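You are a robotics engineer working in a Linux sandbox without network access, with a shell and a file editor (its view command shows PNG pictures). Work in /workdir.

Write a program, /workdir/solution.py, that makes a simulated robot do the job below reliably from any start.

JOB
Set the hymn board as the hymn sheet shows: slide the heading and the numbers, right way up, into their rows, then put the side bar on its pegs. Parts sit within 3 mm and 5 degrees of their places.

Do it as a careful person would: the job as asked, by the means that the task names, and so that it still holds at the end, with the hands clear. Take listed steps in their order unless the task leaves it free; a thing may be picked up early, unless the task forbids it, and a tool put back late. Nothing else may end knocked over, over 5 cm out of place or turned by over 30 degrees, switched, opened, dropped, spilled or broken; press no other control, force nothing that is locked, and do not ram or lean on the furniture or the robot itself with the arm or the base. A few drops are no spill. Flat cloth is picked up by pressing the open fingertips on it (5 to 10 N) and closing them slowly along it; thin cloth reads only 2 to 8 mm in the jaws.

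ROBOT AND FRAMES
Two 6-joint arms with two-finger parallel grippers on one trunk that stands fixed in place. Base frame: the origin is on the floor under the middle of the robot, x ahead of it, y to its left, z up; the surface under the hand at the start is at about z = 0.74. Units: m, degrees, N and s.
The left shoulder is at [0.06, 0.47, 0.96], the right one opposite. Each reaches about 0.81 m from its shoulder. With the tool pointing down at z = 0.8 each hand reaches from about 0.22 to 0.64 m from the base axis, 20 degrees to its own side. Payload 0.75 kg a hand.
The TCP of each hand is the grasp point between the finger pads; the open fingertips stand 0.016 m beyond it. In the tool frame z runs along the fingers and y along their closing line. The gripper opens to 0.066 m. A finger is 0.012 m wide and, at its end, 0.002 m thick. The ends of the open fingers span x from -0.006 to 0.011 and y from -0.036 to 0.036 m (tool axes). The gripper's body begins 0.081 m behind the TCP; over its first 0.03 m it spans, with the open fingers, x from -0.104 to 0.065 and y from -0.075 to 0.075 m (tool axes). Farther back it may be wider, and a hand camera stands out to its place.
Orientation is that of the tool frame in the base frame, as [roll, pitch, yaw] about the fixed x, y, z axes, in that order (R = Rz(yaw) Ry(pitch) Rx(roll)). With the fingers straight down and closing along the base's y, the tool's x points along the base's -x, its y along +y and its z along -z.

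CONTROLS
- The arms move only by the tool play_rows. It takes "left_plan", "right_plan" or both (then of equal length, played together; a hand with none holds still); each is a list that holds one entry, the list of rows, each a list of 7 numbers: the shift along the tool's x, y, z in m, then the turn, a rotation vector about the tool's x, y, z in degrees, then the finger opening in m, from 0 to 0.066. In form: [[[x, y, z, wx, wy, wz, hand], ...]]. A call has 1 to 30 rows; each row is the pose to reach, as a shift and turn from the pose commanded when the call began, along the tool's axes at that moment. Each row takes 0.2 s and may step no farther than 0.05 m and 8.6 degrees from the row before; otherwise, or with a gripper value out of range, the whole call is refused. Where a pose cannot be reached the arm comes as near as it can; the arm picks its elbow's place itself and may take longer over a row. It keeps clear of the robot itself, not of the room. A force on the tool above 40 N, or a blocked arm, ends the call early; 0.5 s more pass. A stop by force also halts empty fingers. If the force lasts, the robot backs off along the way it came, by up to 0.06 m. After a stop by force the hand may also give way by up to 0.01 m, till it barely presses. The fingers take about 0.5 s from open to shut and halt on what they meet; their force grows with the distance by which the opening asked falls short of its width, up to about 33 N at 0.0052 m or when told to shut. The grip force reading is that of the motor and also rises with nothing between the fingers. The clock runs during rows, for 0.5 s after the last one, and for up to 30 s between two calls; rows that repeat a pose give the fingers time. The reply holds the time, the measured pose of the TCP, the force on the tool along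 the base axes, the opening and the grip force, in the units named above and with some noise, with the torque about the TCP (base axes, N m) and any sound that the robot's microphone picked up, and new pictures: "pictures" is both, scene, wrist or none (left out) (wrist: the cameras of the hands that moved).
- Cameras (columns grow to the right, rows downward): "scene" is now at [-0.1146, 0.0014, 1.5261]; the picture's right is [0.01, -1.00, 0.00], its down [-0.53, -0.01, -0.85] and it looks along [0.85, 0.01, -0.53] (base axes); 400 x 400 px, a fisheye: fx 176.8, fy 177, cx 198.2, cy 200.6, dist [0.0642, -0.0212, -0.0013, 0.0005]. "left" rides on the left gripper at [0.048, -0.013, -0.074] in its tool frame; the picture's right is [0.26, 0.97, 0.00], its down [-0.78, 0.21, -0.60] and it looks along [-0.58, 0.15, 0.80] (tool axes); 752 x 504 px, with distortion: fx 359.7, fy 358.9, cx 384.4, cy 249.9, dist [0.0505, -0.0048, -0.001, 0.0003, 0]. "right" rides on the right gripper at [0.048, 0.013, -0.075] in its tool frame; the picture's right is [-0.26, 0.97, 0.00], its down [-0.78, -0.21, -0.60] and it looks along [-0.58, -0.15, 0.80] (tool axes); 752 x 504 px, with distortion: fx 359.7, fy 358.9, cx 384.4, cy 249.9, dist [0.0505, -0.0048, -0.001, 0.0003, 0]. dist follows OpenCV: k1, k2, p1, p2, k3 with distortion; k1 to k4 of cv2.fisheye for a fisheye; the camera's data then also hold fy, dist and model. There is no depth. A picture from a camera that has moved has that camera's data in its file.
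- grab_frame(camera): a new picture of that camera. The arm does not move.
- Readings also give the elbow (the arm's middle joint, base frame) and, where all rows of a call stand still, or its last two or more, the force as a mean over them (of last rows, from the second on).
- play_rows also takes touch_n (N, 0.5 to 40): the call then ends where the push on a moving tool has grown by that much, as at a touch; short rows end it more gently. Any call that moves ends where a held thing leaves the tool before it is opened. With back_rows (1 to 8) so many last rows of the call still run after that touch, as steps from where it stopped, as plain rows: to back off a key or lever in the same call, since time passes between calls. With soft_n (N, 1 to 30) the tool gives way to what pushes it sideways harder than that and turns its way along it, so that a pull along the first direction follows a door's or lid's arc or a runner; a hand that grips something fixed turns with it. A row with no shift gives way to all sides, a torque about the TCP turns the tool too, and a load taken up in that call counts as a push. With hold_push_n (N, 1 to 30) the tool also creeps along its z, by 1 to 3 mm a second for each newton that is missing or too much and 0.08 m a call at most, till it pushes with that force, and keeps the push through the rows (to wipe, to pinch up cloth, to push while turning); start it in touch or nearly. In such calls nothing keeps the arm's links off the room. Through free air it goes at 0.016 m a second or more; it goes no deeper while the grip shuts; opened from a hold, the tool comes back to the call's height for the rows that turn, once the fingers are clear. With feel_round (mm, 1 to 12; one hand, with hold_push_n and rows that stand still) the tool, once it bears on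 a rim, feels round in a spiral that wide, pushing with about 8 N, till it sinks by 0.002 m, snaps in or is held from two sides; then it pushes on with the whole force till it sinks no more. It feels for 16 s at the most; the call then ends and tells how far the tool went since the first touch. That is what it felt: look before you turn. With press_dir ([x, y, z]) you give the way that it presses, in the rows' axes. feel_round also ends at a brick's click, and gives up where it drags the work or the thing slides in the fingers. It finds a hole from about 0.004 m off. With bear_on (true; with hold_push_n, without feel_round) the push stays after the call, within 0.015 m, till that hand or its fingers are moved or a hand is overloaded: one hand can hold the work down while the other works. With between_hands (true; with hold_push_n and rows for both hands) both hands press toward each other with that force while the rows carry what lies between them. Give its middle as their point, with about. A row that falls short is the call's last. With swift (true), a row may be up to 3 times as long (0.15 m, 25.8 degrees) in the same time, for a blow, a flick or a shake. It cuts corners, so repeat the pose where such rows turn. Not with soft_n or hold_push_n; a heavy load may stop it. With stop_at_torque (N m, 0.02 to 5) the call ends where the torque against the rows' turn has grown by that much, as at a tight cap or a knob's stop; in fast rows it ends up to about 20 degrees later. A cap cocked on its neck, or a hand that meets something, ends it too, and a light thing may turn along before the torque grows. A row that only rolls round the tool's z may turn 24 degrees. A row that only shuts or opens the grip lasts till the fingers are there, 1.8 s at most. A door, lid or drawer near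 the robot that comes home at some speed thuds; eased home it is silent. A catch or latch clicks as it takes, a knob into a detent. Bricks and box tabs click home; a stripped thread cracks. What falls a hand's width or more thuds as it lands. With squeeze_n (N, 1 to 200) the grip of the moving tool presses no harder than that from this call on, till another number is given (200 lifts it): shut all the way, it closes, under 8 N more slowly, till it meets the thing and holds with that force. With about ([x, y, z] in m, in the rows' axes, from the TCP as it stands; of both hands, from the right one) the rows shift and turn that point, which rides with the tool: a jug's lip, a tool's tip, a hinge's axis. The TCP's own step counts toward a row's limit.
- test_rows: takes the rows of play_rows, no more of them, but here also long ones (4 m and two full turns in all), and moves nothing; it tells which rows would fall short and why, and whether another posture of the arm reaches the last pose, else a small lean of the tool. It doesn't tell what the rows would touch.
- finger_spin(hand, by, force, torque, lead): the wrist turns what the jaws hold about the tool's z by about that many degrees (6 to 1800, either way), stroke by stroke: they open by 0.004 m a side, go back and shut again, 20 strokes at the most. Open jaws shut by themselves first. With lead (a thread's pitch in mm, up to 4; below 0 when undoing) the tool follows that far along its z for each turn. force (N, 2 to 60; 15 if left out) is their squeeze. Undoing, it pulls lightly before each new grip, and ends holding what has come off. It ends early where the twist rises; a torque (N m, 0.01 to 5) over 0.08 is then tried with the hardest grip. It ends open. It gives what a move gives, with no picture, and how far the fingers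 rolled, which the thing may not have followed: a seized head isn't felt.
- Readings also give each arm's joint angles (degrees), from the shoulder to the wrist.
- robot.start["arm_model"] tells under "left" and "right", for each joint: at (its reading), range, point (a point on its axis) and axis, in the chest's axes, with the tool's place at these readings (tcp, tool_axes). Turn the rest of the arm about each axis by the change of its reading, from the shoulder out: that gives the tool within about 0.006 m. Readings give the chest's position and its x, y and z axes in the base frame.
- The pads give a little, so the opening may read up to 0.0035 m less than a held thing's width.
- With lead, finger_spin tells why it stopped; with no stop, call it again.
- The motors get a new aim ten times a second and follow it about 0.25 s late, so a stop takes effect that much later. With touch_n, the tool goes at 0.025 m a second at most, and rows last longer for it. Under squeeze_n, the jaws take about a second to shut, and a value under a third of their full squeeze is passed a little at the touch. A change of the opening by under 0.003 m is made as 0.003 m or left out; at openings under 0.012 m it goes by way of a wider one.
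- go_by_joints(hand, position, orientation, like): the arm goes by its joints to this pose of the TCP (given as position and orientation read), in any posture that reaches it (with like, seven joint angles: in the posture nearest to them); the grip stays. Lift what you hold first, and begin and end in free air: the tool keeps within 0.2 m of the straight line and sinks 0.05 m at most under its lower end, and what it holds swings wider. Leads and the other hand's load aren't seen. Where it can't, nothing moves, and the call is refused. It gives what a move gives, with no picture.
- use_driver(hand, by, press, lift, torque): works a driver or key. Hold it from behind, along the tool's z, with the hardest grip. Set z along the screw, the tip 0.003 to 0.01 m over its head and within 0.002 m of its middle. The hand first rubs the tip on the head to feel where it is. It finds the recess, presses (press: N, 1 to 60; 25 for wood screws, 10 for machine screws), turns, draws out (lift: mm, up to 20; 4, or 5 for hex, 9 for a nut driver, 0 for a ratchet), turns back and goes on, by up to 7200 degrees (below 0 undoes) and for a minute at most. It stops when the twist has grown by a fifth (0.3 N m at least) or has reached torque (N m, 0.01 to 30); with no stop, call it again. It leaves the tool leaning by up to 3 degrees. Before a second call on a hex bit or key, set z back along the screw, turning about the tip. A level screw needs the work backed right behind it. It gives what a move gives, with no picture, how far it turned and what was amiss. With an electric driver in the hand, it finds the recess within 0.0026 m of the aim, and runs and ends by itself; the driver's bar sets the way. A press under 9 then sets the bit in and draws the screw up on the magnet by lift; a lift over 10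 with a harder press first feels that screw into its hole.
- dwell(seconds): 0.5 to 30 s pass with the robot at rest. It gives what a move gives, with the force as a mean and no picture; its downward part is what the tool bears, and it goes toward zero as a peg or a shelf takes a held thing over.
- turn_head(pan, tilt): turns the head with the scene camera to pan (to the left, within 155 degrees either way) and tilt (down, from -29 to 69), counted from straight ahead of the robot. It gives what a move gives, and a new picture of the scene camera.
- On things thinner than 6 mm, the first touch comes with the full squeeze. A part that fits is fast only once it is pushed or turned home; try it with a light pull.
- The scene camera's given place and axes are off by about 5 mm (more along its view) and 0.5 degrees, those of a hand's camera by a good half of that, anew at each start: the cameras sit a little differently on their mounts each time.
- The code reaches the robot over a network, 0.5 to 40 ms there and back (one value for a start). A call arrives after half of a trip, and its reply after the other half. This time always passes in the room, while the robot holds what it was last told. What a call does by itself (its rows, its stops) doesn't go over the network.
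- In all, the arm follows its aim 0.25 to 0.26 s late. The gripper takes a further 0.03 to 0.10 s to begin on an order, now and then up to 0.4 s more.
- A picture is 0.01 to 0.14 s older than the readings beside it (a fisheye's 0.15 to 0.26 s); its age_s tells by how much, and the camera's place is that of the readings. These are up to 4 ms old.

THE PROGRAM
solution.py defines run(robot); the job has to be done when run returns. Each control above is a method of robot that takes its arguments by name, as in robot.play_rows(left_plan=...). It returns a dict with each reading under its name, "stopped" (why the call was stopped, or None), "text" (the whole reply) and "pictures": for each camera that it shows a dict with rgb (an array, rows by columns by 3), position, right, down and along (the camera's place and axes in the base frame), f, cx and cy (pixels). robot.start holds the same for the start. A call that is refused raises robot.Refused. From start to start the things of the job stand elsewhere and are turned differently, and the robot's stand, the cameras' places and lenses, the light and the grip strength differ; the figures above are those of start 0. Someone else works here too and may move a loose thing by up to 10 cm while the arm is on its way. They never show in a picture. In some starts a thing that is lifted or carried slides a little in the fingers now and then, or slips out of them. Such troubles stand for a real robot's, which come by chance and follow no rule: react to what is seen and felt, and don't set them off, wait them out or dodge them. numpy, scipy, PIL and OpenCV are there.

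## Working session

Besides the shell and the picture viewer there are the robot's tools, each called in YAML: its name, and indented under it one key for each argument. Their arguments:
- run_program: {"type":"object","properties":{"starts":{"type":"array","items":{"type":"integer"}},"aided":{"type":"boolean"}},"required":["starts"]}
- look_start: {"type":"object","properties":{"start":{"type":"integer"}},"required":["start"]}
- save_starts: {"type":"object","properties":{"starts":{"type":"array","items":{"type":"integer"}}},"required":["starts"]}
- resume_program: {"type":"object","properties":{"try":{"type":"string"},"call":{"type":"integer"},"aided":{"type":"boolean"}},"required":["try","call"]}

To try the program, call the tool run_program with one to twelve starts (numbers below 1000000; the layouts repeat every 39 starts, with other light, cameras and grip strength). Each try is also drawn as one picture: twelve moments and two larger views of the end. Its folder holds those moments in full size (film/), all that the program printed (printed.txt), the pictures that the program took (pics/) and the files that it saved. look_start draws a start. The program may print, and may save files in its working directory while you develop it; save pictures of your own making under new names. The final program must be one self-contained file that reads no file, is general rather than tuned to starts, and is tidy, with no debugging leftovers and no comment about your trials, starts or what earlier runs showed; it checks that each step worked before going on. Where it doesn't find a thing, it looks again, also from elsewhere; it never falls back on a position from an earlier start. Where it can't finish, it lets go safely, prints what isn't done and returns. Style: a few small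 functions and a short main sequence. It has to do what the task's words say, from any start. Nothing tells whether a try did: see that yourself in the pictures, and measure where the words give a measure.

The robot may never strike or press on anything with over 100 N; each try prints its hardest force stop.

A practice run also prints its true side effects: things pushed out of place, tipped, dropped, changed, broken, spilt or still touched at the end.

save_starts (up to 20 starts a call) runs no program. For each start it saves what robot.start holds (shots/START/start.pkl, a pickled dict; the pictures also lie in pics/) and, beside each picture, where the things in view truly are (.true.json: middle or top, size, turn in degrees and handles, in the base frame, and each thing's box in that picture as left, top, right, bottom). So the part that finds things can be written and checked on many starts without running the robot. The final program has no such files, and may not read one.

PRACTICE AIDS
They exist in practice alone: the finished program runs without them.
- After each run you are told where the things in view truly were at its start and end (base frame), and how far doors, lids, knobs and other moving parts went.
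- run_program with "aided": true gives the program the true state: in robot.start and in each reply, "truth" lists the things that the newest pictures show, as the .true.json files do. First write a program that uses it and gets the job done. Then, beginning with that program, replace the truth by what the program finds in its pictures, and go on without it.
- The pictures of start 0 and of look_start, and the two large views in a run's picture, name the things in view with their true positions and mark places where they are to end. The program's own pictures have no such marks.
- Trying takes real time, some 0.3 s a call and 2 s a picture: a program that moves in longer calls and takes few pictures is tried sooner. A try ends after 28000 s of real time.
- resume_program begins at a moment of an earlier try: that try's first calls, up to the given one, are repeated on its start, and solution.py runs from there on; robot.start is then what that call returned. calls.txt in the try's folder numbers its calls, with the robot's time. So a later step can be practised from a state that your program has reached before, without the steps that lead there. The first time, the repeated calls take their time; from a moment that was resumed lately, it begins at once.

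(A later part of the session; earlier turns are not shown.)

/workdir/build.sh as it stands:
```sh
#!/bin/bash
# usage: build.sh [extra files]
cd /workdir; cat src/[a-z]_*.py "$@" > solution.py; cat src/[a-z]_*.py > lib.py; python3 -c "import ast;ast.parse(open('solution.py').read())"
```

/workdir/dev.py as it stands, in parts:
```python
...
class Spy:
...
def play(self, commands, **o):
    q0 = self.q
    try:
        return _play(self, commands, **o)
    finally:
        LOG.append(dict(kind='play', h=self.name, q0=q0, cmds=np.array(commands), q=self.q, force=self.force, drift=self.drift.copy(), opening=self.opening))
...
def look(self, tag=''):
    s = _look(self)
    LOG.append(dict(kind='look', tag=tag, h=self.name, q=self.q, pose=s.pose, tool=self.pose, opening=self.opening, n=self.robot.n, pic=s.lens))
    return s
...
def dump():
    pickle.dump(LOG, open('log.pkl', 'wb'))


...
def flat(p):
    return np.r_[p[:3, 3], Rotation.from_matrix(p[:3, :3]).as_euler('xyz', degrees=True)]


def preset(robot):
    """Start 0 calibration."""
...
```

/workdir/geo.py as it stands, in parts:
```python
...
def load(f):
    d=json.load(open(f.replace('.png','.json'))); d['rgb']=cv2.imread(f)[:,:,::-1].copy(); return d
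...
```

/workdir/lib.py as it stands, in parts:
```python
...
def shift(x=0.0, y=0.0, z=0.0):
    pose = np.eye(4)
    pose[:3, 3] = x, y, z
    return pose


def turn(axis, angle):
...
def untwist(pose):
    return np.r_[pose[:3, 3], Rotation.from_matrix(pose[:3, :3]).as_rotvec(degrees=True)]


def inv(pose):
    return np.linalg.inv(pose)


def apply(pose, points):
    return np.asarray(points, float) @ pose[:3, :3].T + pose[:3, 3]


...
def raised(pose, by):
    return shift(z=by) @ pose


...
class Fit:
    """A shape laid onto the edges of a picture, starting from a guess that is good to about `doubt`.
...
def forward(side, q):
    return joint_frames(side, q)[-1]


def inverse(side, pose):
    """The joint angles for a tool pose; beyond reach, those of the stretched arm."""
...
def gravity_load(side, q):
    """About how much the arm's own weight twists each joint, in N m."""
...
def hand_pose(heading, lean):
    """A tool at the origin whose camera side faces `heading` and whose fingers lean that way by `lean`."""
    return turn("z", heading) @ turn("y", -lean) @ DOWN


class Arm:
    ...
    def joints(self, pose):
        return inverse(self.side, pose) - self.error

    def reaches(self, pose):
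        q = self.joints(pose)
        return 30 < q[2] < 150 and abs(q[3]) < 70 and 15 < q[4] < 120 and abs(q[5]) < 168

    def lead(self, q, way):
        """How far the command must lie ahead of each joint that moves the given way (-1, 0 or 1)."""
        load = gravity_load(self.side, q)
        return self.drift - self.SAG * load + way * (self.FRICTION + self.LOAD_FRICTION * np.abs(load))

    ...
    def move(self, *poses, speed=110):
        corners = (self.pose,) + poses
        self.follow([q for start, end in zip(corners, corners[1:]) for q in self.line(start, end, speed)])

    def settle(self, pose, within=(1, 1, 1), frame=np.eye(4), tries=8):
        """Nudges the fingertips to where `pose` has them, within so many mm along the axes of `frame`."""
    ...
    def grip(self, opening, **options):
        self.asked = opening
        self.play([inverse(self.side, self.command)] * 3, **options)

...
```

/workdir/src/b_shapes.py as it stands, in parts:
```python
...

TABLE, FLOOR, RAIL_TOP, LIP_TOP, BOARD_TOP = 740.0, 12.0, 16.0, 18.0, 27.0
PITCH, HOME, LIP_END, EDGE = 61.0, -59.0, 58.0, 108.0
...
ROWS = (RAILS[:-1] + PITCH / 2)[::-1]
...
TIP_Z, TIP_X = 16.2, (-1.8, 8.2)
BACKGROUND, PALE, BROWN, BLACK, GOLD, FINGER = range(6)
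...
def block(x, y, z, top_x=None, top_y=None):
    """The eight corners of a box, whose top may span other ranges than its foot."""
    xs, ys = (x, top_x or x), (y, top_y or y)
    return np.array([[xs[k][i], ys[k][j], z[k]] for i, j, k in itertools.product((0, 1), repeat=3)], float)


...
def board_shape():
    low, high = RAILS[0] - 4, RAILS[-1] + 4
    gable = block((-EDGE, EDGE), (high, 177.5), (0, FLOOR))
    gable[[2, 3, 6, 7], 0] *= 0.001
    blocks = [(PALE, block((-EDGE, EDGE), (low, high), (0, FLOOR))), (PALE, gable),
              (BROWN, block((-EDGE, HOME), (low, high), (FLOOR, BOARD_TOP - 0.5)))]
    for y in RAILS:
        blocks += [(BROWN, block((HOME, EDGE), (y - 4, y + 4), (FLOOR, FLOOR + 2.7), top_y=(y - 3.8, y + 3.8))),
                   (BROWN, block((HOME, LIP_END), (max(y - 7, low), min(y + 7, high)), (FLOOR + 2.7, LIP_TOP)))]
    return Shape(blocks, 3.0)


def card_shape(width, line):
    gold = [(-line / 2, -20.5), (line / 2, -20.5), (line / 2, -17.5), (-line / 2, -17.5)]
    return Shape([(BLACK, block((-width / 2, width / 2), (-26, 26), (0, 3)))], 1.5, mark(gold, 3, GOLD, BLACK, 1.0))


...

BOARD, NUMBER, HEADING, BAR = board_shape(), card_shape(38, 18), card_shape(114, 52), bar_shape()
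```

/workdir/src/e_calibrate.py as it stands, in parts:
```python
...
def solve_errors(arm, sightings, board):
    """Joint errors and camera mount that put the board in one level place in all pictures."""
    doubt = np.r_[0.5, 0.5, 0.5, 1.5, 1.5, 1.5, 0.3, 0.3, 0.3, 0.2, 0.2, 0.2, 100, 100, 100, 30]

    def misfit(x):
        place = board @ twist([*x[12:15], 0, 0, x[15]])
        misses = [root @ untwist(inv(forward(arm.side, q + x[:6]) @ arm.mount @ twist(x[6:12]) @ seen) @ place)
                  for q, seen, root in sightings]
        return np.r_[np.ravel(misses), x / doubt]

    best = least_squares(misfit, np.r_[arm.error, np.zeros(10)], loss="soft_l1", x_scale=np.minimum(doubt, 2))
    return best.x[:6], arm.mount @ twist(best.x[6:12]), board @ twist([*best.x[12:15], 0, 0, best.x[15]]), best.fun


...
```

View /workdir/v/a.png

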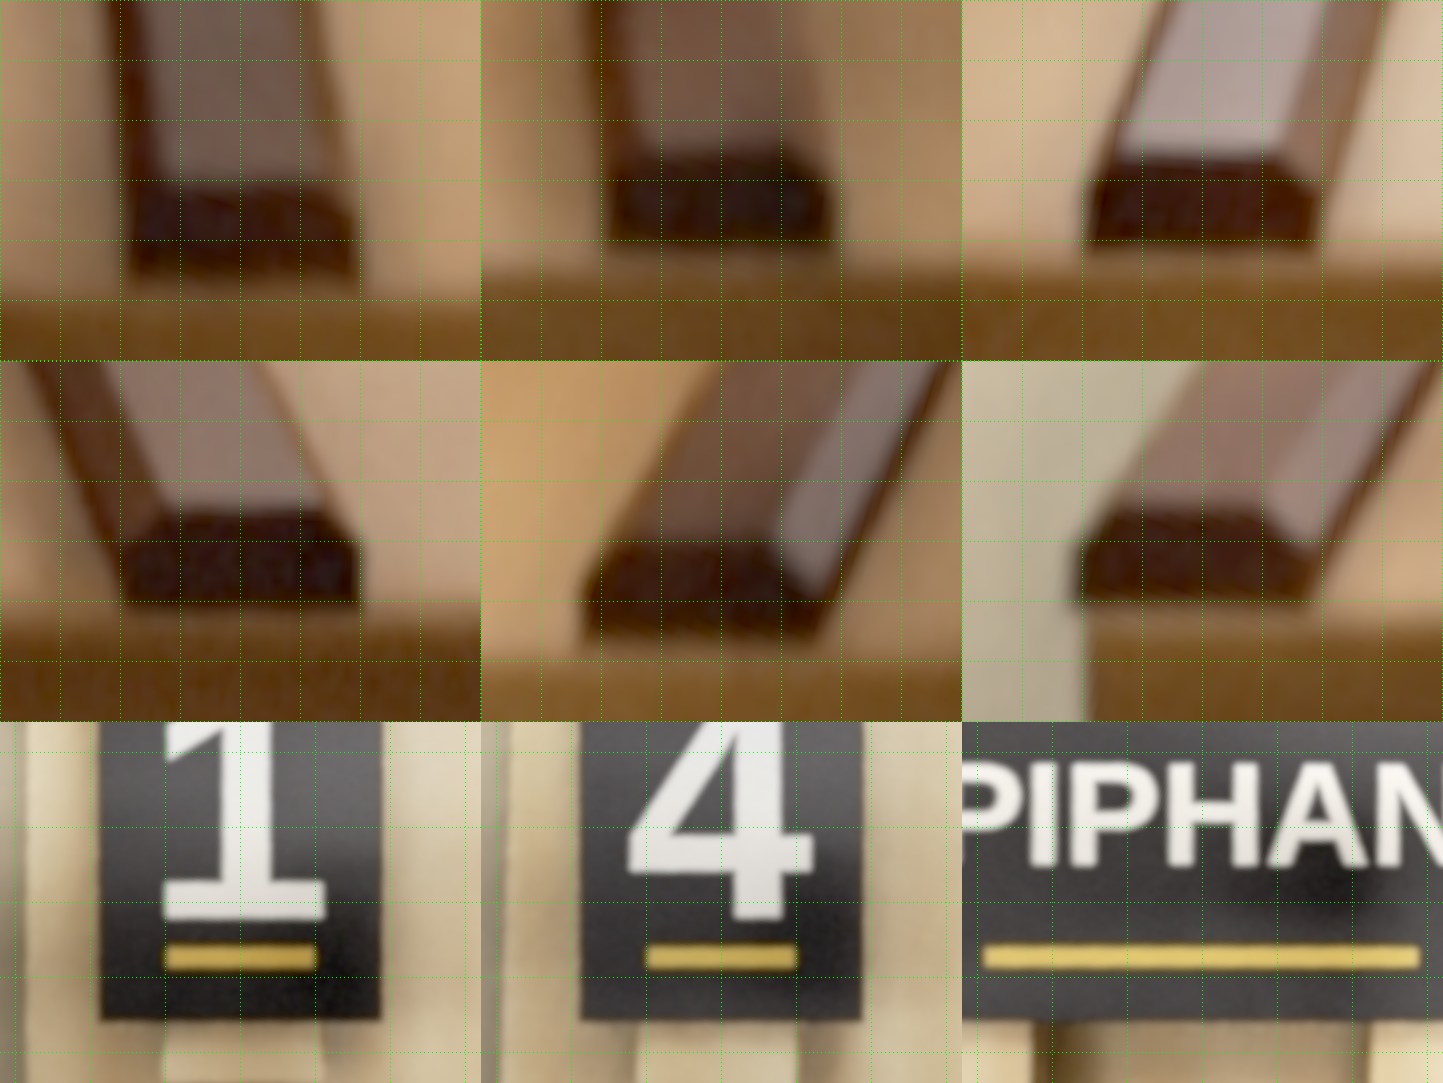

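```bash
cd /workdir && python3 - <<'E'
s=open('src/b_shapes.py').read()
s=s.replace("740.0, 12.0, 16.0, 18.0, 27.0","740.0, 12.0, 15.0, 18.0, 27.0")
s=s.replace('''        blocks += [(BROWN, block((HOME, EDGE), (y - 4, y + 4), (FLOOR, FLOOR + 2.7), top_y=(y - 3.8, y + 3.8))),
                   (BROWN, block((HOME, LIP_END), (max(y - 7, low), min(y + 7, high)), (FLOOR + 2.7, LIP_TOP)))]''','''        blocks += [(BROWN, block((HOME, EDGE - 0.5), (y - 3.9, y + 3.9), (FLOOR, FLOOR + 1.8))),
                   (BROWN, block((HOME, EDGE - 0.5), (y - 3.9, y + 3.9), (FLOOR + 1.8, RAIL_TOP), top_y=(y - 2.7, y + 2.7))),
                   (BROWN, block((HOME, LIP_END), (max(y - 7, low), min(y + 7, high)), (RAIL_TOP + 0.5, LIP_TOP)))]''')
s=s.replace('''def card_shape(width, line):
    gold = [(-line / 2, -20.5), (line / 2, -20.5), (line / 2, -17.5), (-line / 2, -17.5)]''','''def card_shape(width):
    gold = [(-width / 4, -18.7), (width / 4, -18.7), (width / 4, -15.9), (-width / 4, -15.9)]''')
s=s.replace("card_shape(38, 18), card_shape(114, 52)","card_shape(38), card_shape(114)")
open('src/b_shapes.py','w').write(s)
s=open('src/e_calibrate.py').read()
s=s.replace("100, 100, 100, 30]","100, 100, 0.5, 30]")
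open('src/e_calibrate.py','w').write(s)
E
cat > x3.py <<'E'


def grip_on(heading, lean, x=0.0, y=0.0, z=0.0):
    hand = hand_pose(heading, lean)
    tips = apply(hand, [[TIP_X[0], 0, TIP_Z], [TIP_X[1], 0, TIP_Z]])
    share = np.clip(0.5 - lean / 100, 0.15, 0.85)
    middle = tips[0] + share * (tips[1] - tips[0])
    return shift(x - middle[0], y - middle[1], z - tips[:, 2].min()) @ hand


def see_board(a, cover=(), tag=''):
    s = a.look(tag)
    f = Fit(s, BOARD, a.board, (3, 3, 1, 0.3, 0.3, 1), 8, cover)
    a.board = f.pose
    return s, f


def run(robot):
    robot = Spy(robot)
    try:
        L, a = preset(robot)
        a.grip(44)
        for heading, lean in ((90, 0), (90, 15), (90, 30), (-90, -20)):
            g = grip_on(heading, lean, 84, ROWS[4], FLOOR)
            print(a.reaches(a.board @ g))
            a.move(raised(a.board @ g, 60), raised(a.board @ g, 10))
            s, f = see_board(a)
            for d in (3, 1, -1, -3, -5):
                a.move(raised(a.board @ g, d), speed=30)
                print(lean, d, flat(inv(a.board) @ a.pose @ inv(g)), a.force)
            s, f = see_board(a)
            print('vision', f.share, flat(inv(a.board) @ a.pose @ inv(g)), flat(a.board))
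            a.move(raised(a.board @ g, 60))
        card = shift(352.6, -120, 753) @ turn('z', -88.6)
        g = grip_on(90, 15)
        a.grip(52)
        a.move(raised(card @ g, 60), raised(card @ g, 20))
        s = a.look('pre')
        f = Fit(s, NUMBER, card, (5, 5, 1, .2, .2, 3), 15); card = f.pose
        print('card', f.share, f.count, flat(card))
        a.move(card @ g, speed=40)
        print(a.settle(card @ g, (1.5, 1.5, 0.5), card), flat(inv(card) @ a.pose @ inv(g)))
        s = a.look('down')
        a.grip(0, squeeze_n=8)
        print('opening', a.opening, flat(inv(card) @ a.pose @ inv(g)))
        s = a.look('shut')
        a.move(raised(a.pose, 40), speed=60)
        s = a.look('held')
        f = Fit(s, NUMBER, a.pose @ inv(g), (2, 3, 1.5, 5, 2, 2), 12)
        print('held', f.share, f.count, flat(g @ inv(a.pose) @ f.pose), a.opening)
        g = inv(f.pose) @ a.pose
        seat = shift(84, ROWS[4], FLOOR)
        a.move(raised(a.board @ seat @ g, 40), raised(a.board @ seat @ g, 8))
        s, fb = see_board(a, [(NUMBER, a.pose @ inv(g))], 'over')
        f = Fit(s, NUMBER, a.pose @ inv(g), (2, 3, 1.5, 5, 2, 2), 8)
        print('over', fb.share, f.share, f.count, flat(g @ inv(a.pose) @ f.pose), flat(inv(a.board @ seat) @ f.pose))
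        g = inv(f.pose) @ a.pose
        a.move(raised(a.board @ seat @ g, 4), speed=30)
        a.settle(raised(a.board @ seat @ g, 4), (1.5, 0.5, 1), a.board)
        print(flat(inv(a.board @ seat) @ a.pose @ inv(g)))
        a.move(raised(a.board @ seat @ g, -2), speed=30)
        print(flat(inv(a.board @ seat) @ a.pose @ inv(g)))
        s, fb = see_board(a, [(NUMBER, a.pose @ inv(g))], 'seated')
        f = Fit(s, NUMBER, a.pose @ inv(g), (2, 3, 1.5, 5, 2, 2), 8)
        print('seated', fb.share, f.share, flat(inv(a.board @ seat) @ f.pose))
        a.grip(43)
        s = a.look('open')
        f = Fit(s, NUMBER, f.pose, (2, 3, 1.5, 5, 2, 2), 8)
        print('open', f.share, flat(inv(a.board @ seat) @ f.pose))
        a.move(a.board @ seat @ shift(-50, 0, -1) @ g, speed=40)
        s, fb = see_board(a, [], 'pushed')
        print(flat(inv(a.board @ seat) @ a.pose @ inv(g)), flat(a.board))
        a.move(raised(a.pose, 40))
        a.look('up')
    finally:
        dump()
E
./build.sh dev.py x3.py
```

```text
(no output)
```

run_program:
  starts: [0]

```text
start 0: the program ran to its end; ended at 126 s after 81 calls; force stops 0; side effects: none; picture: runs/013_start0/film.png
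truly, at the start (base frame, m): hymn board middle [0.448, 0.061, 0.754], turned -98.0 degrees; side bar middle [0.406, 0.461, 0.747], turned 85.0 degrees; number card middle [0.377, 0.265, 0.754], turned -87.0 degrees; number card middle [0.459, 0.333, 0.754], turned -91.0 degrees; number card middle [0.459, 0.265, 0.754], turned -91.0 degrees; number card middle [0.295, 0.333, 0.754], turned -92.0 degrees; number card middle [0.541, 0.333, 0.754], turned -89.0 degrees; number card middle [0.353, -0.191, 0.754], turned -91.0 degrees; number card middle [0.295, 0.265, 0.754], turned -90.0 degrees; number card middle [0.435, -0.19, 0.754], turned -88.0 degrees; number card middle [0.377, 0.333, 0.754], turned -90.0 degrees; number card middle [0.541, 0.265, 0.754], turned -91.0 degrees; number card middle [0.352, -0.123, 0.754], turned -89.0 degrees; number card middle [0.434, -0.122, 0.754], turned -87.0 degrees; heading card middle [0.541, -0.154, 0.754], turned -88.0 degrees; card rest middle [0.476, -0.155, 0.746], turned -89.0 degrees
truly, at the end (base frame, m): hymn board middle [0.448, 0.061, 0.754], turned -98.0 degrees; side bar middle [0.406, 0.461, 0.747], turned 85.0 degrees; number card middle [0.377, 0.265, 0.754], turned -87.0 degrees; number card middle [0.459, 0.333, 0.754], turned -91.0 degrees; number card middle [0.459, 0.265, 0.754], turned -91.0 degrees; number card middle [0.295, 0.333, 0.754], turned -92.0 degrees; number card middle [0.541, 0.333, 0.754], turned -89.0 degrees; number card middle [0.353, -0.191, 0.754], turned -91.0 degrees; number card middle [0.295, 0.265, 0.754], turned -90.0 degrees; number card middle [0.377, 0.333, 0.754], turned -90.0 degrees; number card middle [0.541, 0.265, 0.754], turned -91.0 degrees; number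 card middle [0.352, -0.123, 0.754], turned -89.0 degrees; heading card middle [0.541, -0.154, 0.754], turned -88.0 degrees; card rest middle [0.418, 0.299, 0.746], turned -90.0 degrees; card rest middle [0.476, -0.155, 0.746], turned -89.0 degrees; folded teal t-shirt middle [0.408, 0.643, 0.791], turned -90.0 degrees
True
0 3 [-0.1   0.38  2.17  0.08  0.08  0.06] [1.3 2.1 1.1]
0 1 [-0.1   0.38  2.17  0.08  0.08  0.06] [-3.2 -5.5  1.8]
0 -1 [-0.9   0.56  0.31  0.08 -0.02  0.06] [-1.9 -5.3  2.7]
0 -3 [-1.88  0.65  0.34  0.08  0.18  0.16] [ 1.1 -0.2  8.4]
0 -5 [-2.02  0.65  0.6   0.08  0.28  0.16] [ 1.1  1.  10.7]
vision 0.7803030303030303 [-2.29  0.52  0.62  0.14  0.35  0.19] [447.5   65.21 739.68  -0.06  -0.22 -97.42]
True
15 3 [-0.94  0.1   4.99  0.14 -0.09 -0.07] [0.6 2.6 3.3]
15 1 [-1.8  -0.18  2.87 -0.05  0.39  0.05] [0.6 1.7 2.5]
15 -1 [-1.8  -0.18  2.87 -0.05  0.39  0.05] [-0.7  2.1  2.1]
15 -3 [-2.62 -0.19  1.57  0.04  0.68  0.12] [0.8 3.  1.9]
15 -5 [-2.43  0.08  0.87  0.04  0.49  0.07] [-3.1 -7.3  3.5]
vision 0.927536231884058 [-2.29  0.04  0.33 -0.06  0.46  0.05] [447.7   65.56 740.1    0.03  -0.22 -97.39]
True
30 3 [ 2.66 -1.41 32.98 -0.52 -0.66  0.22] [1.1 2.8 1.1]
30 1 [-1.4  -2.91 34.79 -0.44 -0.14  0.42] [-1.2 -3.5  2.6]
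30 -1 [-0.58  0.81 35.74 -0.16  0.28 -0.04] [0.1 0.6 3.2]
30 -3 [-2.3  -1.78 34.86 -0.14 -0.14  0.51] [ 0.  -3.   2.7]
30 -5 [-0.54 -0.98 33.43 -0.54 -0.14  0.12] [-0.8 -3.2  2.2]
vision 0.6986899563318777 [-0.76 -0.87 33.5  -0.44 -0.18  0.14] [447.3   65.4  740.44  -0.14  -0.17 -97.35]
True
-20 3 [ 5.76 -0.83 37.39 -0.13 -0.89 -0.06] [0.7 1.7 3. ]
-20 1 [ 0.99 -0.17 36.89 -0.04 -0.33 -0.05] [ 0.4 -0.8  1.7]
-20 -1 [ 4.56 -0.84 29.36 -0.12 -1.07  0.16] [0.9 1.7 2. ]
-20 -3 [ 1.55 -0.63 29.97 -0.04 -0.23  0.16] [0.3 2.  2.1]
-20 -5 [ 2.4  -1.97 23.88 -0.42 -0.8   0.16] [-1.2 -4.8  1.9]
vision 0.7173333333333334 [ 2.39 -1.86 23.68 -0.3  -0.84  0.31] [447.77  64.61 739.87  -0.07  -0.14 -97.68]
card 0.9880952380952381 166 [ 352.65 -120.16  752.41    0.01   -0.01  -88.6 ]
False [ 1.62 -3.1  28.92 -0.46 -0.37  0.41]
opening 0.0 [ 1.26 -2.15 29.16 -0.36 -0.08  0.39]
held 0.26229508196721313 16 [-1.22  0.48 -0.02 -0.22  0.01 -0.92] 0.0
over 0.9426229508196722 0.01639344262295082 1 [ 0.16 -0.    0.    0.01  0.01 -0.05] [ 3.39 -2.02 29.77  0.34 -0.83  0.17]
[ 3.82  0.92 20.57  0.22 -0.79  0.29]
[ 3.    0.11 17.81  0.11 -0.41  0.39]
seated 0.9809523809523809 0.3870967741935484 [ 2.24  1.09 17.63 -0.08 -0.33 -0.15]
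open 0.4444444444444444 [ 1.89  1.13 18.11 -3.14  0.49 -0.08]
[-42.96   0.2   11.14   0.17  -0.98   0.36] [447.9   65.8  739.92  -0.11  -0.15 -97.42]
```

```bash
cd /workdir && python3 - <<'E'
import pickle,numpy as np
L=pickle.load(open('runs/013_start0/log.pkl','rb'))
C=[l for l in L if l['kind']=='call']
print(C[6]['r'].keys())
for l in C[20:36]:
    t=l['r']['text'].split('\n')
    print(l['n'],l['name'],l['r'].get('right_position'),[x for x in t if not x.startswith(('left','right','chest','head'))])
E
```

```text
dict_keys(['stopped', 'text', 'time', 'left_position', 'left_orientation', 'left_contact_force', 'left_mean force', 'left_moment', 'left_grip_width', 'left_grasp_force', 'left_joint angles', 'left_elbow', 'right_position', 'right_orientation', 'right_contact_force', 'right_mean force', 'right_moment', 'right_grip_width', 'right_grasp_force', 'right_joint angles', 'right_elbow', "right joints allow a turn about the tool's z of", 'chest position', 'chest axes', 'head pan, tilt'])
21 play_rows [0.2926, -0.0015, 0.7716] ['time: 37.2']
22 play_rows [0.2927, -0.001, 0.7696] ['time: 38.5']
23 play_rows [0.2929, -0.001, 0.7692] ['time: 39.9']
24 grab_frame None ['taken']
25 play_rows [0.2934, -0.0009, 0.8309] ['time: 41.2']
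26 play_rows [0.2918, 0.0004, 0.807] ['time: 43.0']
27 grab_frame None ['taken']
28 play_rows [0.2898, -0.0042, 0.8053] ['time: 44.6']
29 play_rows [0.289, -0.0008, 0.8061] ['time: 46.5']
30 play_rows [0.2919, -0.001, 0.8057] ['time: 48.6']
31 play_rows [0.2902, -0.0003, 0.8054] ['time: 50.6']
32 play_rows [0.2905, -0.0011, 0.805] ['time: 52.5']
33 grab_frame None ['taken']
34 play_rows [0.2902, 0.0, 0.8706] ['time: 54.1']
35 play_rows [0.2951, -0.0043, 0.8746] ['time: 60.7']
36 play_rows [0.2957, -0.0044, 0.8174] ['time: 64.4']
```

View /workdir/runs/013_start0/film.png

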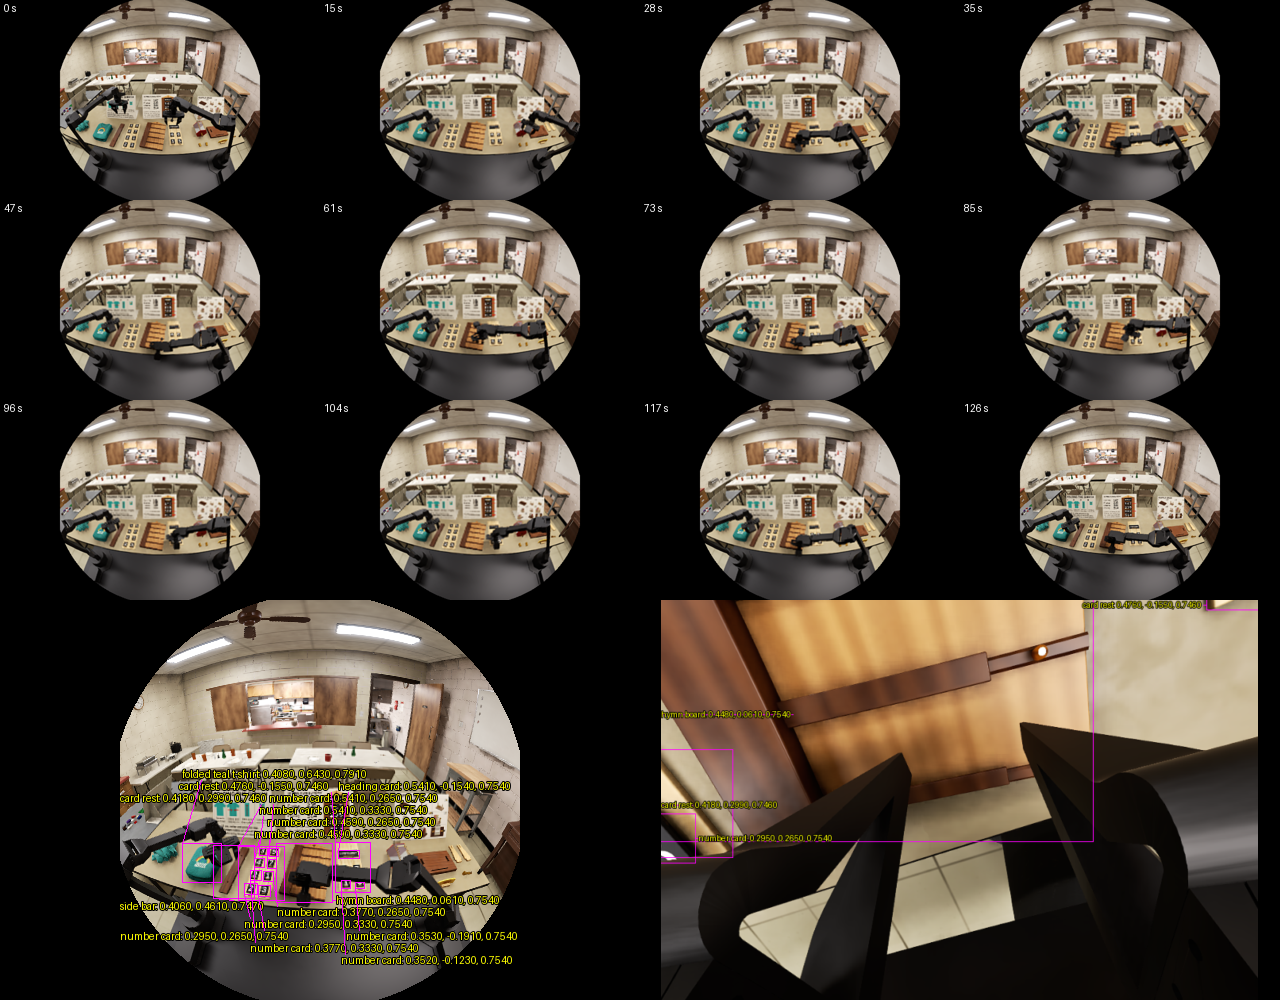

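```bash
cd /workdir && sed -n '/^def grip_on/,/^def run/p' x3.py | head -n -1 >> dev.py && cat > x4.py <<'E'


def run(robot):
    robot = Spy(robot)
    try:
        L, a = preset(robot)
        a.move(shift(400, -100, 850) @ hand_pose(0, 0))
        def ask(p):
            row = (untwist(inv(a.command) @ p) / [1000, 1000, 1000, 1, 1, 1]).tolist() + [0.04]
            return robot.test_rows(right_plan=[[row]])
        r = ask(grip_on(0, 30, 290, 0, 752)); print(r)
        r = ask(grip_on(0, 0, 320, -50, 752)); print(r); good = r['text']
        for heading, lean in ((0, 0), (0, 10), (0, 20), (0, 30), (0, 40), (-180, 0), (-180, -15), (-180, -30), (-180, -45), (-90, 0), (-90, -30), (30, 25)):
            for y in (-40, -250):
                if y == -250 and heading == 30: continue
                lo, hi = 120, 400
                if y == -250: hi = 440
                t = ask(grip_on(heading, lean, hi, y, 749))['text']
                if t != good: print('hi', t)
                for k in range(6):
                    m = (lo + hi) / 2
                    t2 = ask(grip_on(heading, lean, m, y, 749))['text']
                    if t2 == good: hi = m
                    else: lo = m; t = t2
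                print(heading, lean, y, hi, grip_on(heading, lean, hi, y, 749)[:3, 3], t[:100])
    finally:
        dump()
E
./build.sh dev.py x4.py
```

```text
(no output)
```

run_program:
  starts: [0]

```text
start 0: the program ran to its end; ended at 21 s after 170 calls; force stops 0; side effects: none; picture: runs/014_start0/film.png
truly, at the start (base frame, m): hymn board middle [0.448, 0.061, 0.754], turned -98.0 degrees; side bar middle [0.406, 0.461, 0.747], turned 85.0 degrees; number card middle [0.377, 0.265, 0.754], turned -87.0 degrees; number card middle [0.459, 0.333, 0.754], turned -91.0 degrees; number card middle [0.459, 0.265, 0.754], turned -91.0 degrees; number card middle [0.295, 0.333, 0.754], turned -92.0 degrees; number card middle [0.541, 0.333, 0.754], turned -89.0 degrees; number card middle [0.353, -0.191, 0.754], turned -91.0 degrees; number card middle [0.295, 0.265, 0.754], turned -90.0 degrees; number card middle [0.435, -0.19, 0.754], turned -88.0 degrees; number card middle [0.377, 0.333, 0.754], turned -90.0 degrees; number card middle [0.541, 0.265, 0.754], turned -91.0 degrees; number card middle [0.352, -0.123, 0.754], turned -89.0 degrees; number card middle [0.434, -0.122, 0.754], turned -87.0 degrees; heading card middle [0.541, -0.154, 0.754], turned -88.0 degrees; card rest middle [0.476, -0.155, 0.746], turned -89.0 degrees
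truly, at the end (base frame, m): hymn board middle [0.448, 0.061, 0.754], turned -98.0 degrees; side bar middle [0.406, 0.461, 0.747], turned 85.0 degrees; number card middle [0.377, 0.265, 0.754], turned -87.0 degrees; number card middle [0.459, 0.333, 0.754], turned -91.0 degrees; number card middle [0.459, 0.265, 0.754], turned -91.0 degrees; number card middle [0.295, 0.333, 0.754], turned -92.0 degrees; number card middle [0.541, 0.333, 0.754], turned -89.0 degrees; number card middle [0.353, -0.191, 0.754], turned -91.0 degrees; number card middle [0.295, 0.265, 0.754], turned -90.0 degrees; number card middle [0.435, -0.19, 0.754], turned -88.0 degrees; number card middle [0.377, 0.333, 0.754], turned -90.0 degrees; number card middle [0.541, 0.265, 0.754], turned -91.0 degrees; number card middle [0.352, -0.123, 0.754], turned -89.0 degrees; number card middle [0.434, -0.122, 0.754], turned -87.0 degrees; card rest middle [0.476, -0.155, 0.746], turned -89.0 degrees; card rest middle [0.418, 0.299, 0.746], turned -90.0 degrees
s; another posture of the arm reaches the last pose)
-180 -15 -40 400 [400.35 -40.   766.77] right hand would fall short: row 1 (row 1: joint 6 at its end (1 is at the shoulder); short by 0.077
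hi right hand would fall short: row 1 (row 1: joint 6 at its end (1 is at the shoulder); short by 0.134 m and 135.0 degrees; another posture of the arm reaches the last pose)
-180 -15 -250 440 [ 440.35 -250.    766.77] right hand would fall short: row 1 (row 1: joint 6 at its end (1 is at the shoulder); short by 0.133
hi right hand would fall short: row 1 (row 1: joint 6 at its end (1 is at the shoulder); short by 0.075 m and 125.0 degrees; another posture of the arm reaches the last pose)
-180 -30 -40 400 [397.27 -40.   767.13] right hand would fall short: row 1 (row 1: joint 6 at its end (1 is at the shoulder); short by 0.074
hi right hand would fall short: row 1 (row 1: joint 6 at its end (1 is at the shoulder); short by 0.127 m and 128.0 degrees; another posture of the arm reaches the last pose)
-180 -30 -250 440 [ 437.27 -250.    767.13] right hand would fall short: row 1 (row 1: joint 6 at its end (1 is at the shoulder); short by 0.127
hi right hand would fall short: row 1 (row 1: joint 6 at its end (1 is at the shoulder); short by 0.071 m and 118.0 degrees; another posture of the arm reaches the last pose)
-180 -45 -40 400 [393.28 -40.   766.25] right hand would fall short: row 1 (row 1: joint 6 at its end (1 is at the shoulder); short by 0.071
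hi right hand would fall short: row 1 (row 1: joint 6 at its end (1 is at the shoulder); short by 0.118 m and 119.0 degrees; another posture of the arm reaches the last pose)
-180 -45 -250 440 [ 433.28 -250.    766.25] right hand would fall short: row 1 (row 1: joint 6 at its end (1 is at the shoulder); short by 0.118
-90 0 -40 238.125 [238.12 -36.8  765.2 ] right hand would fall short: row 1 (row 1: the arm would meet the robot's body; short by 0.007 m and
-90 0 -250 240.0 [ 240.  -246.8  765.2] right hand would fall short: row 1 (row 1: the arm would meet the robot's body; short by 0.006 m and
-90 -30 -40 251.25 [251.25 -42.73 767.13] right hand would fall short: row 1 (row 1: the arm would meet the robot's body; short by 0.007 m and
-90 -30 -250 255.0 [ 255.   -252.73  767.13] right hand would fall short: row 1 (row 1: the arm would meet the robot's body; short by 0.004 m and
30 25 -40 325.625 [319.15 -43.74 764.44] right hand would fall short: row 1 (row 1: the arm would meet the robot's body; short by 0.007 m and
```

```bash
cd /workdir && head -14 runs/014_start0/printed.txt | cut -c1-330
```

```text
{'stopped': None, 'text': "right hand would fall short: row 1 (row 1: the arm would meet the robot's body; short by 0.044 m and 7.0 degrees; no clear posture reaches the last pose from here; it does with the tool turned by [0.0, 30.0, 0.0] degrees about the base axes)", 'right hand would fall short': "row 1 (row 1: the arm would
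{'stopped': None, 'text': 'every row is in reach', 'every row is in reach': '', 'pictures': {}}
0 0 -40 207.5 [204.3 -40.  765.2] right hand would fall short: row 1 (row 1: the arm would meet the robot's body; short by 0.006 m and
0 0 -250 210.0 [ 206.8 -250.   765.2] right hand would fall short: row 1 (row 1: the arm would meet the robot's body; short by 0.006 m and
0 10 -40 216.25 [211.27 -40.   765.27] right hand would fall short: row 1 (row 1: the arm would meet the robot's body; short by 0.009 m and
0 10 -250 220.0 [ 215.02 -250.    765.27] right hand would fall short: row 1 (row 1: the arm would meet the robot's body; short by 0.005 m and
0 20 -40 325.625 [318.96 -40.   764.84] right hand would fall short: row 1 (row 1: the arm would meet the robot's body; short by 0.006 m and
0 20 -250 330.0 [ 323.33 -250.    764.84] right hand would fall short: row 1 (row 1: the arm would meet the robot's body; short by 0.006 m and
0 30 -40 343.125 [334.85 -40.   763.93] right hand would fall short: row 1 (row 1: the arm would meet the robot's body; short by 0.007 m and
0 30 -250 345.0 [ 336.73 -250.    763.93] right hand would fall short: row 1 (row 1: the arm would meet the robot's body; short by 0.007 m and
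0 40 -40 351.875 [341.69 -40.   762.57] right hand would fall short: row 1 (row 1: the arm would meet the robot's body; short by 0.006 m and
0 40 -250 355.0 [ 344.82 -250.    762.57] right hand would fall short: row 1 (row 1: the arm would meet the robot's body; short by 0.003 m and
hi right hand would fall short: row 1 (row 1: joint 6 at its end (1 is at the shoulder); short by 0.082 m and 135.0 degrees; another posture of the arm reaches the last pose)
-180 0 -40 400 [403.2 -40.  765.2] right hand would fall short: row 1 (row 1: joint 6 at its end (1 is at the shoulder); short by 0.082
```

```bash
cd /workdir && cat > t5.py <<'E'
from lib import *
import pickle,sys
np.set_printoptions(suppress=True,linewidth=220,precision=3)
L=[]
for r in sys.argv[1:]: L+=pickle.load(open(f'runs/{r}/log.pkl','rb'))
F=[l for l in L if l['kind']=='follow']
for big in (1,0):
  for j in range(6):
    for h,side in(('left',1),('right',-1)):
        A=[];b=[]
        for l in F:
            if l['h']!=h: continue
            w=l['way'][j]; mv=(l['q']-l['q0'])[j]*w
            if (mv>1 if big else .08<mv<1) and np.abs(l['path'][-1]-l['q']).max()<1.5:
                g=gravity_load(side,l['q'])[j]; A.append([1,-g,w,w*abs(g)]); b.append((l['cmd']-l['q'])[j])
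        A=np.array(A);b=np.array(b)
        x=np.linalg.solve(A.T@A+np.diag([.01,.01,.01,.01]),A.T@b)
        print(big,j,h,len(b),x,'rms',np.std(A@x-b).round(3),'load',(-A[:,1]).min().round(1),(-A[:,1]).max().round(1), 'mid band',(x[2]+x[3]*np.abs(A[:,1]).mean()).round(2))
E
python3 t5.py 011_start0 012_start0
```

```text
1 0 left 21 [-0.044  0.     0.143  0.   ] rms 0.143 load 0.0 0.0 mid band 0.14
1 0 right 28 [0.024 0.    0.108 0.   ] rms 0.151 load 0.0 0.0 mid band 0.11
1 1 left 31 [-0.397  0.086 -0.135  0.12 ] rms 0.167 load 2.8 9.5 mid band 0.7
1 1 right 43 [0.332 0.196 0.227 0.07 ] rms 0.2 load 2.8 9.3 mid band 0.73
1 2 left 30 [ 0.599  0.367  1.159 -0.249] rms 0.381 load 2.6 3.8 mid band 0.33
1 2 right 34 [-0.66  -0.076  0.73  -0.115] rms 0.315 load 2.8 3.8 mid band 0.35
1 3 left 23 [0.002 0.477 0.123 0.259] rms 0.218 load -0.1 0.3 mid band 0.14
1 3 right 38 [-0.018  0.245  0.093  0.416] rms 0.174 load -0.4 0.2 mid band 0.15
1 4 left 35 [ 0.121 -1.28   0.136  2.204] rms 0.255 load -0.1 0.3 mid band 0.24
1 4 right 42 [-0.023  0.679  0.098 -0.097] rms 0.252 load -0.1 0.2 mid band 0.09
1 5 left 25 [-0.069  0.065  0.21   0.042] rms 0.226 load -0.0 0.0 mid band 0.21
1 5 right 39 [0.083 0.515 0.104 0.024] rms 0.289 load -0.0 0.0 mid band 0.1
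0 0 left 16 [-0.038  0.     0.124  0.   ] rms 0.113 load 0.0 0.0 mid band 0.12
0 0 right 20 [0.008 0.    0.115 0.   ] rms 0.098 load 0.0 0.0 mid band 0.11
0 1 left 22 [ 0.109  0.161 -0.18   0.127] rms 0.186 load 5.8 9.5 mid band 0.9
0 1 right 15 [0.33  0.194 0.27  0.061] rms 0.099 load 6.3 8.9 mid band 0.73
0 2 left 38 [ 0.09   0.173 -0.051  0.123] rms 0.262 load 2.6 3.8 mid band 0.36
0 2 right 29 [-0.29  -0.005  0.1    0.079] rms 0.178 load 2.5 3.7 mid band 0.35
0 3 left 36 [0.004 0.997 0.044 0.66 ] rms 0.141 load -0.1 0.3 mid band 0.08
0 3 right 26 [-0.044 -0.397  0.109 -0.397] rms 0.14 load -0.0 0.2 mid band 0.06
0 4 left 33 [0.079 1.306 0.107 0.394] rms 0.163 load -0.1 0.1 mid band 0.12
0 4 right 27 [-0.076 -0.232  0.173 -1.28 ] rms 0.161 load -0.1 0.2 mid band 0.09
0 5 left 27 [-0.04  -0.037  0.195  0.018] rms 0.242 load 0.0 0.0 mid band 0.19
0 5 right 17 [ 0.024  0.007  0.113 -0.004] rms 0.211 load 0.0 0.0 mid band 0.11
```

```bash
cd /workdir && cat > x5.py <<'E'


def miss_of(self, q, pose, within, frame):
    now = forward(self.side, q + self.error)
    tip = [3, 0, TIP_Z]
    return np.r_[frame[:3, :3].T @ (apply(pose, tip) - apply(now, tip)) / within, untwist(inv(now) @ pose)[3:] / 0.7]


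def settle2(self, pose, within, variant, frame=np.eye(4), tries=25):
    for n in range(tries):
        miss = miss_of(self, self.q, pose, within, frame)
        if np.abs(miss).max() < 1:
            return n
        if variant == 'all':
            want = self.joints(pose) - self.q
            want *= np.abs(want) > self.FINE
        else:
            J = np.stack([miss - miss_of(self, self.q + 0.1 * e, pose, within, frame) for e in np.eye(6)], 1) * 10
            best = None
            for size in (1, 2, 3, 6):
                for js in itertools.combinations(range(6), size):
                    d = np.linalg.lstsq(J[:, js], miss, rcond=None)[0]
                    cost = np.sum((miss - J[:, js] @ d) ** 2) + 0.35 * size
                    if best is None or cost < best[0]:
                        best = cost, list(js), d
            want = np.zeros(6); want[best[1]] = best[2]
        way = np.sign(want)
        rest = self.q + self.lead(self.q, 0)
        band = self.lead(self.q, 1) - self.lead(self.q, 0)
        cmd = inverse(self.side, self.command)
        ahead = np.maximum(way * (cmd - rest), 0.7 * band) + np.maximum(np.abs(want) * (0.7 if variant != 'fast' else 1), 0.06)
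        new = np.where(way == 0, cmd, rest + way * ahead)
        self.play([(cmd + new) / 2, new, new])
    return 99


def run(robot):
    robot = Spy(robot)
    try:
        L, a = preset(robot)
        rs = np.random.RandomState(0)
        res = {}
        for k in range(36):
            while True:
                p = shift(rs.uniform(350, 560), a.side * rs.uniform(-50, 200), rs.uniform(800, 820)) @ hand_pose(rs.uniform(-15, 15), rs.uniform(0, 30))
                if a.reaches(p) and a.reaches(raised(p, 25)): break
            a.move(raised(p, 25), speed=150)
            a.move(p, speed=40)
            v = ('all', 'few', 'fast')[k % 3]
            n = settle2(a, p, (0.5, 1.5, 0.6), v)
            p0 = a.pose
            if k % 2:
                a.move(raised(p, -5), speed=10)
            else:
                c = a.command; q = inverse(a.side, c); dq = a.joints(raised(p, -5)) - a.joints(p)
                rest = a.lead(a.q, 0); band = a.lead(a.q, 1) - rest
                off = np.where(np.abs(dq) > 0.1, rest + np.sign(dq) * np.maximum(np.sign(dq) * (q - a.q - rest), band), q - a.q)
                a.play([a.q + off + dq * t for t in (0, .2, .4, .6, .8, 1, 1)])
            e = apply(a.pose, [3, 0, TIP_Z]) - apply(raised(p, -5), [3, 0, TIP_Z])
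            res.setdefault(v, []).append(n)
            res.setdefault(k % 2, []).append(e)
        for v in ('all', 'few', 'fast'): print(v, res[v])
        for v in (0, 1): print(v, np.mean(res[v], 0), np.std(res[v], 0))
    finally:
        dump()
E
./build.sh dev.py x5.py
```

```text
(no output)
```

run_program:
  starts: [0]

```text
start 0: the program ran to its end; ended at 397 s after 296 calls; force stops 0; side effects: none; picture: runs/015_start0/film.png
truly, at the start (base frame, m): hymn board middle [0.448, 0.061, 0.754], turned -98.0 degrees; side bar middle [0.406, 0.461, 0.747], turned 85.0 degrees; number card middle [0.377, 0.265, 0.754], turned -87.0 degrees; number card middle [0.459, 0.333, 0.754], turned -91.0 degrees; number card middle [0.459, 0.265, 0.754], turned -91.0 degrees; number card middle [0.295, 0.333, 0.754], turned -92.0 degrees; number card middle [0.541, 0.333, 0.754], turned -89.0 degrees; number card middle [0.353, -0.191, 0.754], turned -91.0 degrees; number card middle [0.295, 0.265, 0.754], turned -90.0 degrees; number card middle [0.435, -0.19, 0.754], turned -88.0 degrees; number card middle [0.377, 0.333, 0.754], turned -90.0 degrees; number card middle [0.541, 0.265, 0.754], turned -91.0 degrees; number card middle [0.352, -0.123, 0.754], turned -89.0 degrees; number card middle [0.434, -0.122, 0.754], turned -87.0 degrees; heading card middle [0.541, -0.154, 0.754], turned -88.0 degrees; card rest middle [0.476, -0.155, 0.746], turned -89.0 degrees
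truly, at the end (base frame, m): hymn board middle [0.448, 0.061, 0.754], turned -98.0 degrees; side bar middle [0.406, 0.461, 0.747], turned 85.0 degrees; number card middle [0.377, 0.265, 0.754], turned -87.0 degrees; number card middle [0.459, 0.333, 0.754], turned -91.0 degrees; number card middle [0.459, 0.265, 0.754], turned -91.0 degrees; number card middle [0.295, 0.333, 0.754], turned -92.0 degrees; number card middle [0.541, 0.333, 0.754], turned -89.0 degrees; number card middle [0.353, -0.191, 0.754], turned -91.0 degrees; number card middle [0.295, 0.265, 0.754], turned -90.0 degrees; number card middle [0.435, -0.19, 0.754], turned -88.0 degrees; number card middle [0.377, 0.333, 0.754], turned -90.0 degrees; number card middle [0.541, 0.265, 0.754], turned -91.0 degrees; number card middle [0.352, -0.123, 0.754], turned -89.0 degrees; number card middle [0.434, -0.122, 0.754], turned -87.0 degrees; heading card middle [0.541, -0.154, 0.754], turned -88.0 degrees; card rest middle [0.476, -0.155, 0.746], turned -89.0 degrees
all [10, 6, 4, 1, 5, 2, 6, 17, 7, 0, 0, 3]
few [0, 4, 6, 6, 0, 7, 9, 7, 21, 5, 15, 3]
fast [2, 6, 2, 3, 3, 0, 0, 3, 6, 0, 6, 7]
0 [-0.32 -0.7  -1.12] [0.78 0.87 2.19]
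1 [-0.08 -0.16 -0.07] [0.99 1.1  1.82]
```

```bash
cd /workdir && ls runs | tail -3 && cat runs/015_start0/printed.txt && sed -n '/^class Arm/,$p' src/d_arm.py | head -70
```

```text
013_start0
014_start0
015_start0
all [10, 6, 4, 1, 5, 2, 6, 17, 7, 0, 0, 3]
few [0, 4, 6, 6, 0, 7, 9, 7, 21, 5, 15, 3]
fast [2, 6, 2, 3, 3, 0, 0, 3, 6, 0, 6, 7]
0 [-0.32 -0.7  -1.12] [0.78 0.87 2.19]
1 [-0.08 -0.16 -0.07] [0.99 1.1  1.82]
class Arm:
    """One arm. It makes up for sag and friction in its joints and for the errors of their readings."""

    SAG = np.array([0, 0.14, 0.14, 0.15, 0.15, 0])
    FRICTION = np.array([0.15, 0.15, 0.1, 0.12, 0.12, 0.15])
    LOAD_FRICTION = np.array([0, 0.085, 0.08, 0.05, 0.05, 0])
    FINE = np.array([0.03, 0.04, 0.06, 0.1, 0.1, 0.2])

    def __init__(self, robot, name):
        self.robot, self.name, self.side = robot, name, 1 if name == "left" else -1
        self.error, self.drift, self.way, self.asked = np.zeros(6), np.zeros(6), np.zeros(6), 66.0
        self.note(robot.start)
        self.stated_mount = inv(forward(self.side, self.q)) @ camera_pose(robot.start["pictures"][name])
        self.mount, self.command = self.stated_mount, None

    def note(self, reply):
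        pose = shift(*np.array(reply[self.name + "_position"]) * 1000)
        pose[:3, :3] = Rotation.from_euler("xyz", reply[self.name + "_orientation"], degrees=True).as_matrix()
        self.q, self.opening = inverse(self.side, pose), reply[self.name + "_grip_width"] * 1000
        self.force = np.array(reply[self.name + "_contact_force"])

    @property
    def pose(self):
        return forward(self.side, self.q + self.error)

    def joints(self, pose):
        return inverse(self.side, pose) - self.error

    def reaches(self, pose):
        q = self.joints(pose)
        return 30 < q[2] < 150 and abs(q[3]) < 70 and 15 < q[4] < 120 and abs(q[5]) < 168

    def lead(self, q, way):
        """How far the command must lie ahead of each joint that moves the given way (-1, 0 or 1)."""
        load = gravity_load(self.side, q)
        return self.drift - self.SAG * load + way * (self.FRICTION + self.LOAD_FRICTION * np.abs(load))

    def sync(self):
        """Gives the arm its own place as an absolute command, from which later rows count."""
        self.command = forward(self.side, self.q + self.lead(self.q, 0))
        angles = Rotation.from_matrix(self.command[:3, :3]).as_euler("xyz", degrees=True)
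        self.note(self.robot.go_by_joints(hand=self.name, position=(self.command[:3, 3] / 1000).tolist(),
                                          orientation=angles.tolist(), like=np.insert(self.q, 2, 0).tolist()))

    def play(self, commands, **options):
        """Sends joint commands as rows, with more rows in between where a step would be too long."""
        way = [self.command]
        for q in commands:
            last, step = way[-1], untwist(inv(way[-1]) @ forward(self.side, q))
            parts = 1 + int(max(np.linalg.norm(step[:3]) / 48, np.linalg.norm(step[3:]) / 8.3))
            way += [last @ twist(step * (k + 1) / parts) for k in range(parts)]
        for first in range(1, len(way), 30):
            poses = way[first:first + 30]
            rows = [[*(untwist(inv(self.command) @ pose) / [1000, 1000, 1000, 1, 1, 1]).tolist(), self.asked / 1000]
                    for pose in poses]
            reply = self.robot.play_rows(**{self.name + "_plan": [rows]}, pictures="none", **options)
            self.command = poses[-1]
            self.note(reply)
            if reply["stopped"]:
                self.sync()
                raise Trouble(f"the {self.name} arm was stopped: {reply['stopped']}")

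    def follow(self, path):
        """Moves through joint angles, one set a row, and learns how far the joints trail their commands."""
        start, ways = self.q, []
        for number, q in enumerate(path):
            step = path[min(number + 1, len(path) - 1)] - (path[number - 1] if number else start)
            ways.append(np.where(np.abs(step) > 0.3 * self.FINE, np.sign(step), ways[-1] if ways else 0))
        self.play([q + self.lead(q, way) for q, way in zip(path, ways)] + [path[-1] + self.lead(path[-1], ways[-1])])
        self.way = ways[-1]
```

```bash
cd /workdir && cat > truthlib.py <<'E'
import json,glob,numpy as np
def things(s):
    out={}
    for f in glob.glob(f'/workdir/shots/{s}/pics/*.true.json'):
        for t in json.load(open(f))['things']: out[(t['name'],tuple(t['centre']))]=t
    return list(out.values())
E
python3 - <<'E'
from truthlib import *
from collections import defaultdict
D=defaultdict(list)
for s in range(39):
    T=things(s); b=[t for t in T if t['name']=='hymn board']
    if not b: continue
    b=b[0]
    for t in T:
        D[t['name']].append([(t['centre'][0]-b['centre'][0])*1000,(t['centre'][1]-b['centre'][1])*1000,t['centre'][0]*1000,t['centre'][1]*1000,t['foot_top_z'][1]*1000,*np.array(t['size'][:2])*1000])
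np.set_printoptions(suppress=True,linewidth=200,precision=0)
for k,v in D.items():
    v=np.array(v); print(k,len(v),v.min(0)[:4],v.max(0))
print([len([t for t in things(s) if t['name']=='number card']) for s in range(39)])
E
```

```text
hymn board 39 [  0.   0. 372. -62.] [  0.   0. 583. 154. 767. 216. 355.]
side bar 39 [-54. 335. 362. 330.] [ 50. 425. 621. 554. 755.  49. 313.]
number card 468 [-177. -331.  251. -353.] [174. 320. 716. 412. 756.  38.  52.]
heading card 39 [  19. -297.  446. -315.] [ 135. -200.  641.  -60.  756.  114.   52.]
card rest 38 [ -54. -271.  374. -296.] [ 48. 263. 564. 377. 753. 132. 324.]
folded teal t-shirt 1 [-25. 582. 558. 643.] [-25. 582. 558. 643. 804. 189. 229.]
[12, 12, 12, 12, 12, 12, 12, 12, 12, 12, 12, 12, 12, 12, 12, 12, 12, 12, 12, 12, 12, 12, 12, 12, 12, 12, 12, 12, 12, 12, 12, 12, 12, 12, 12, 12, 12, 12, 12]
```

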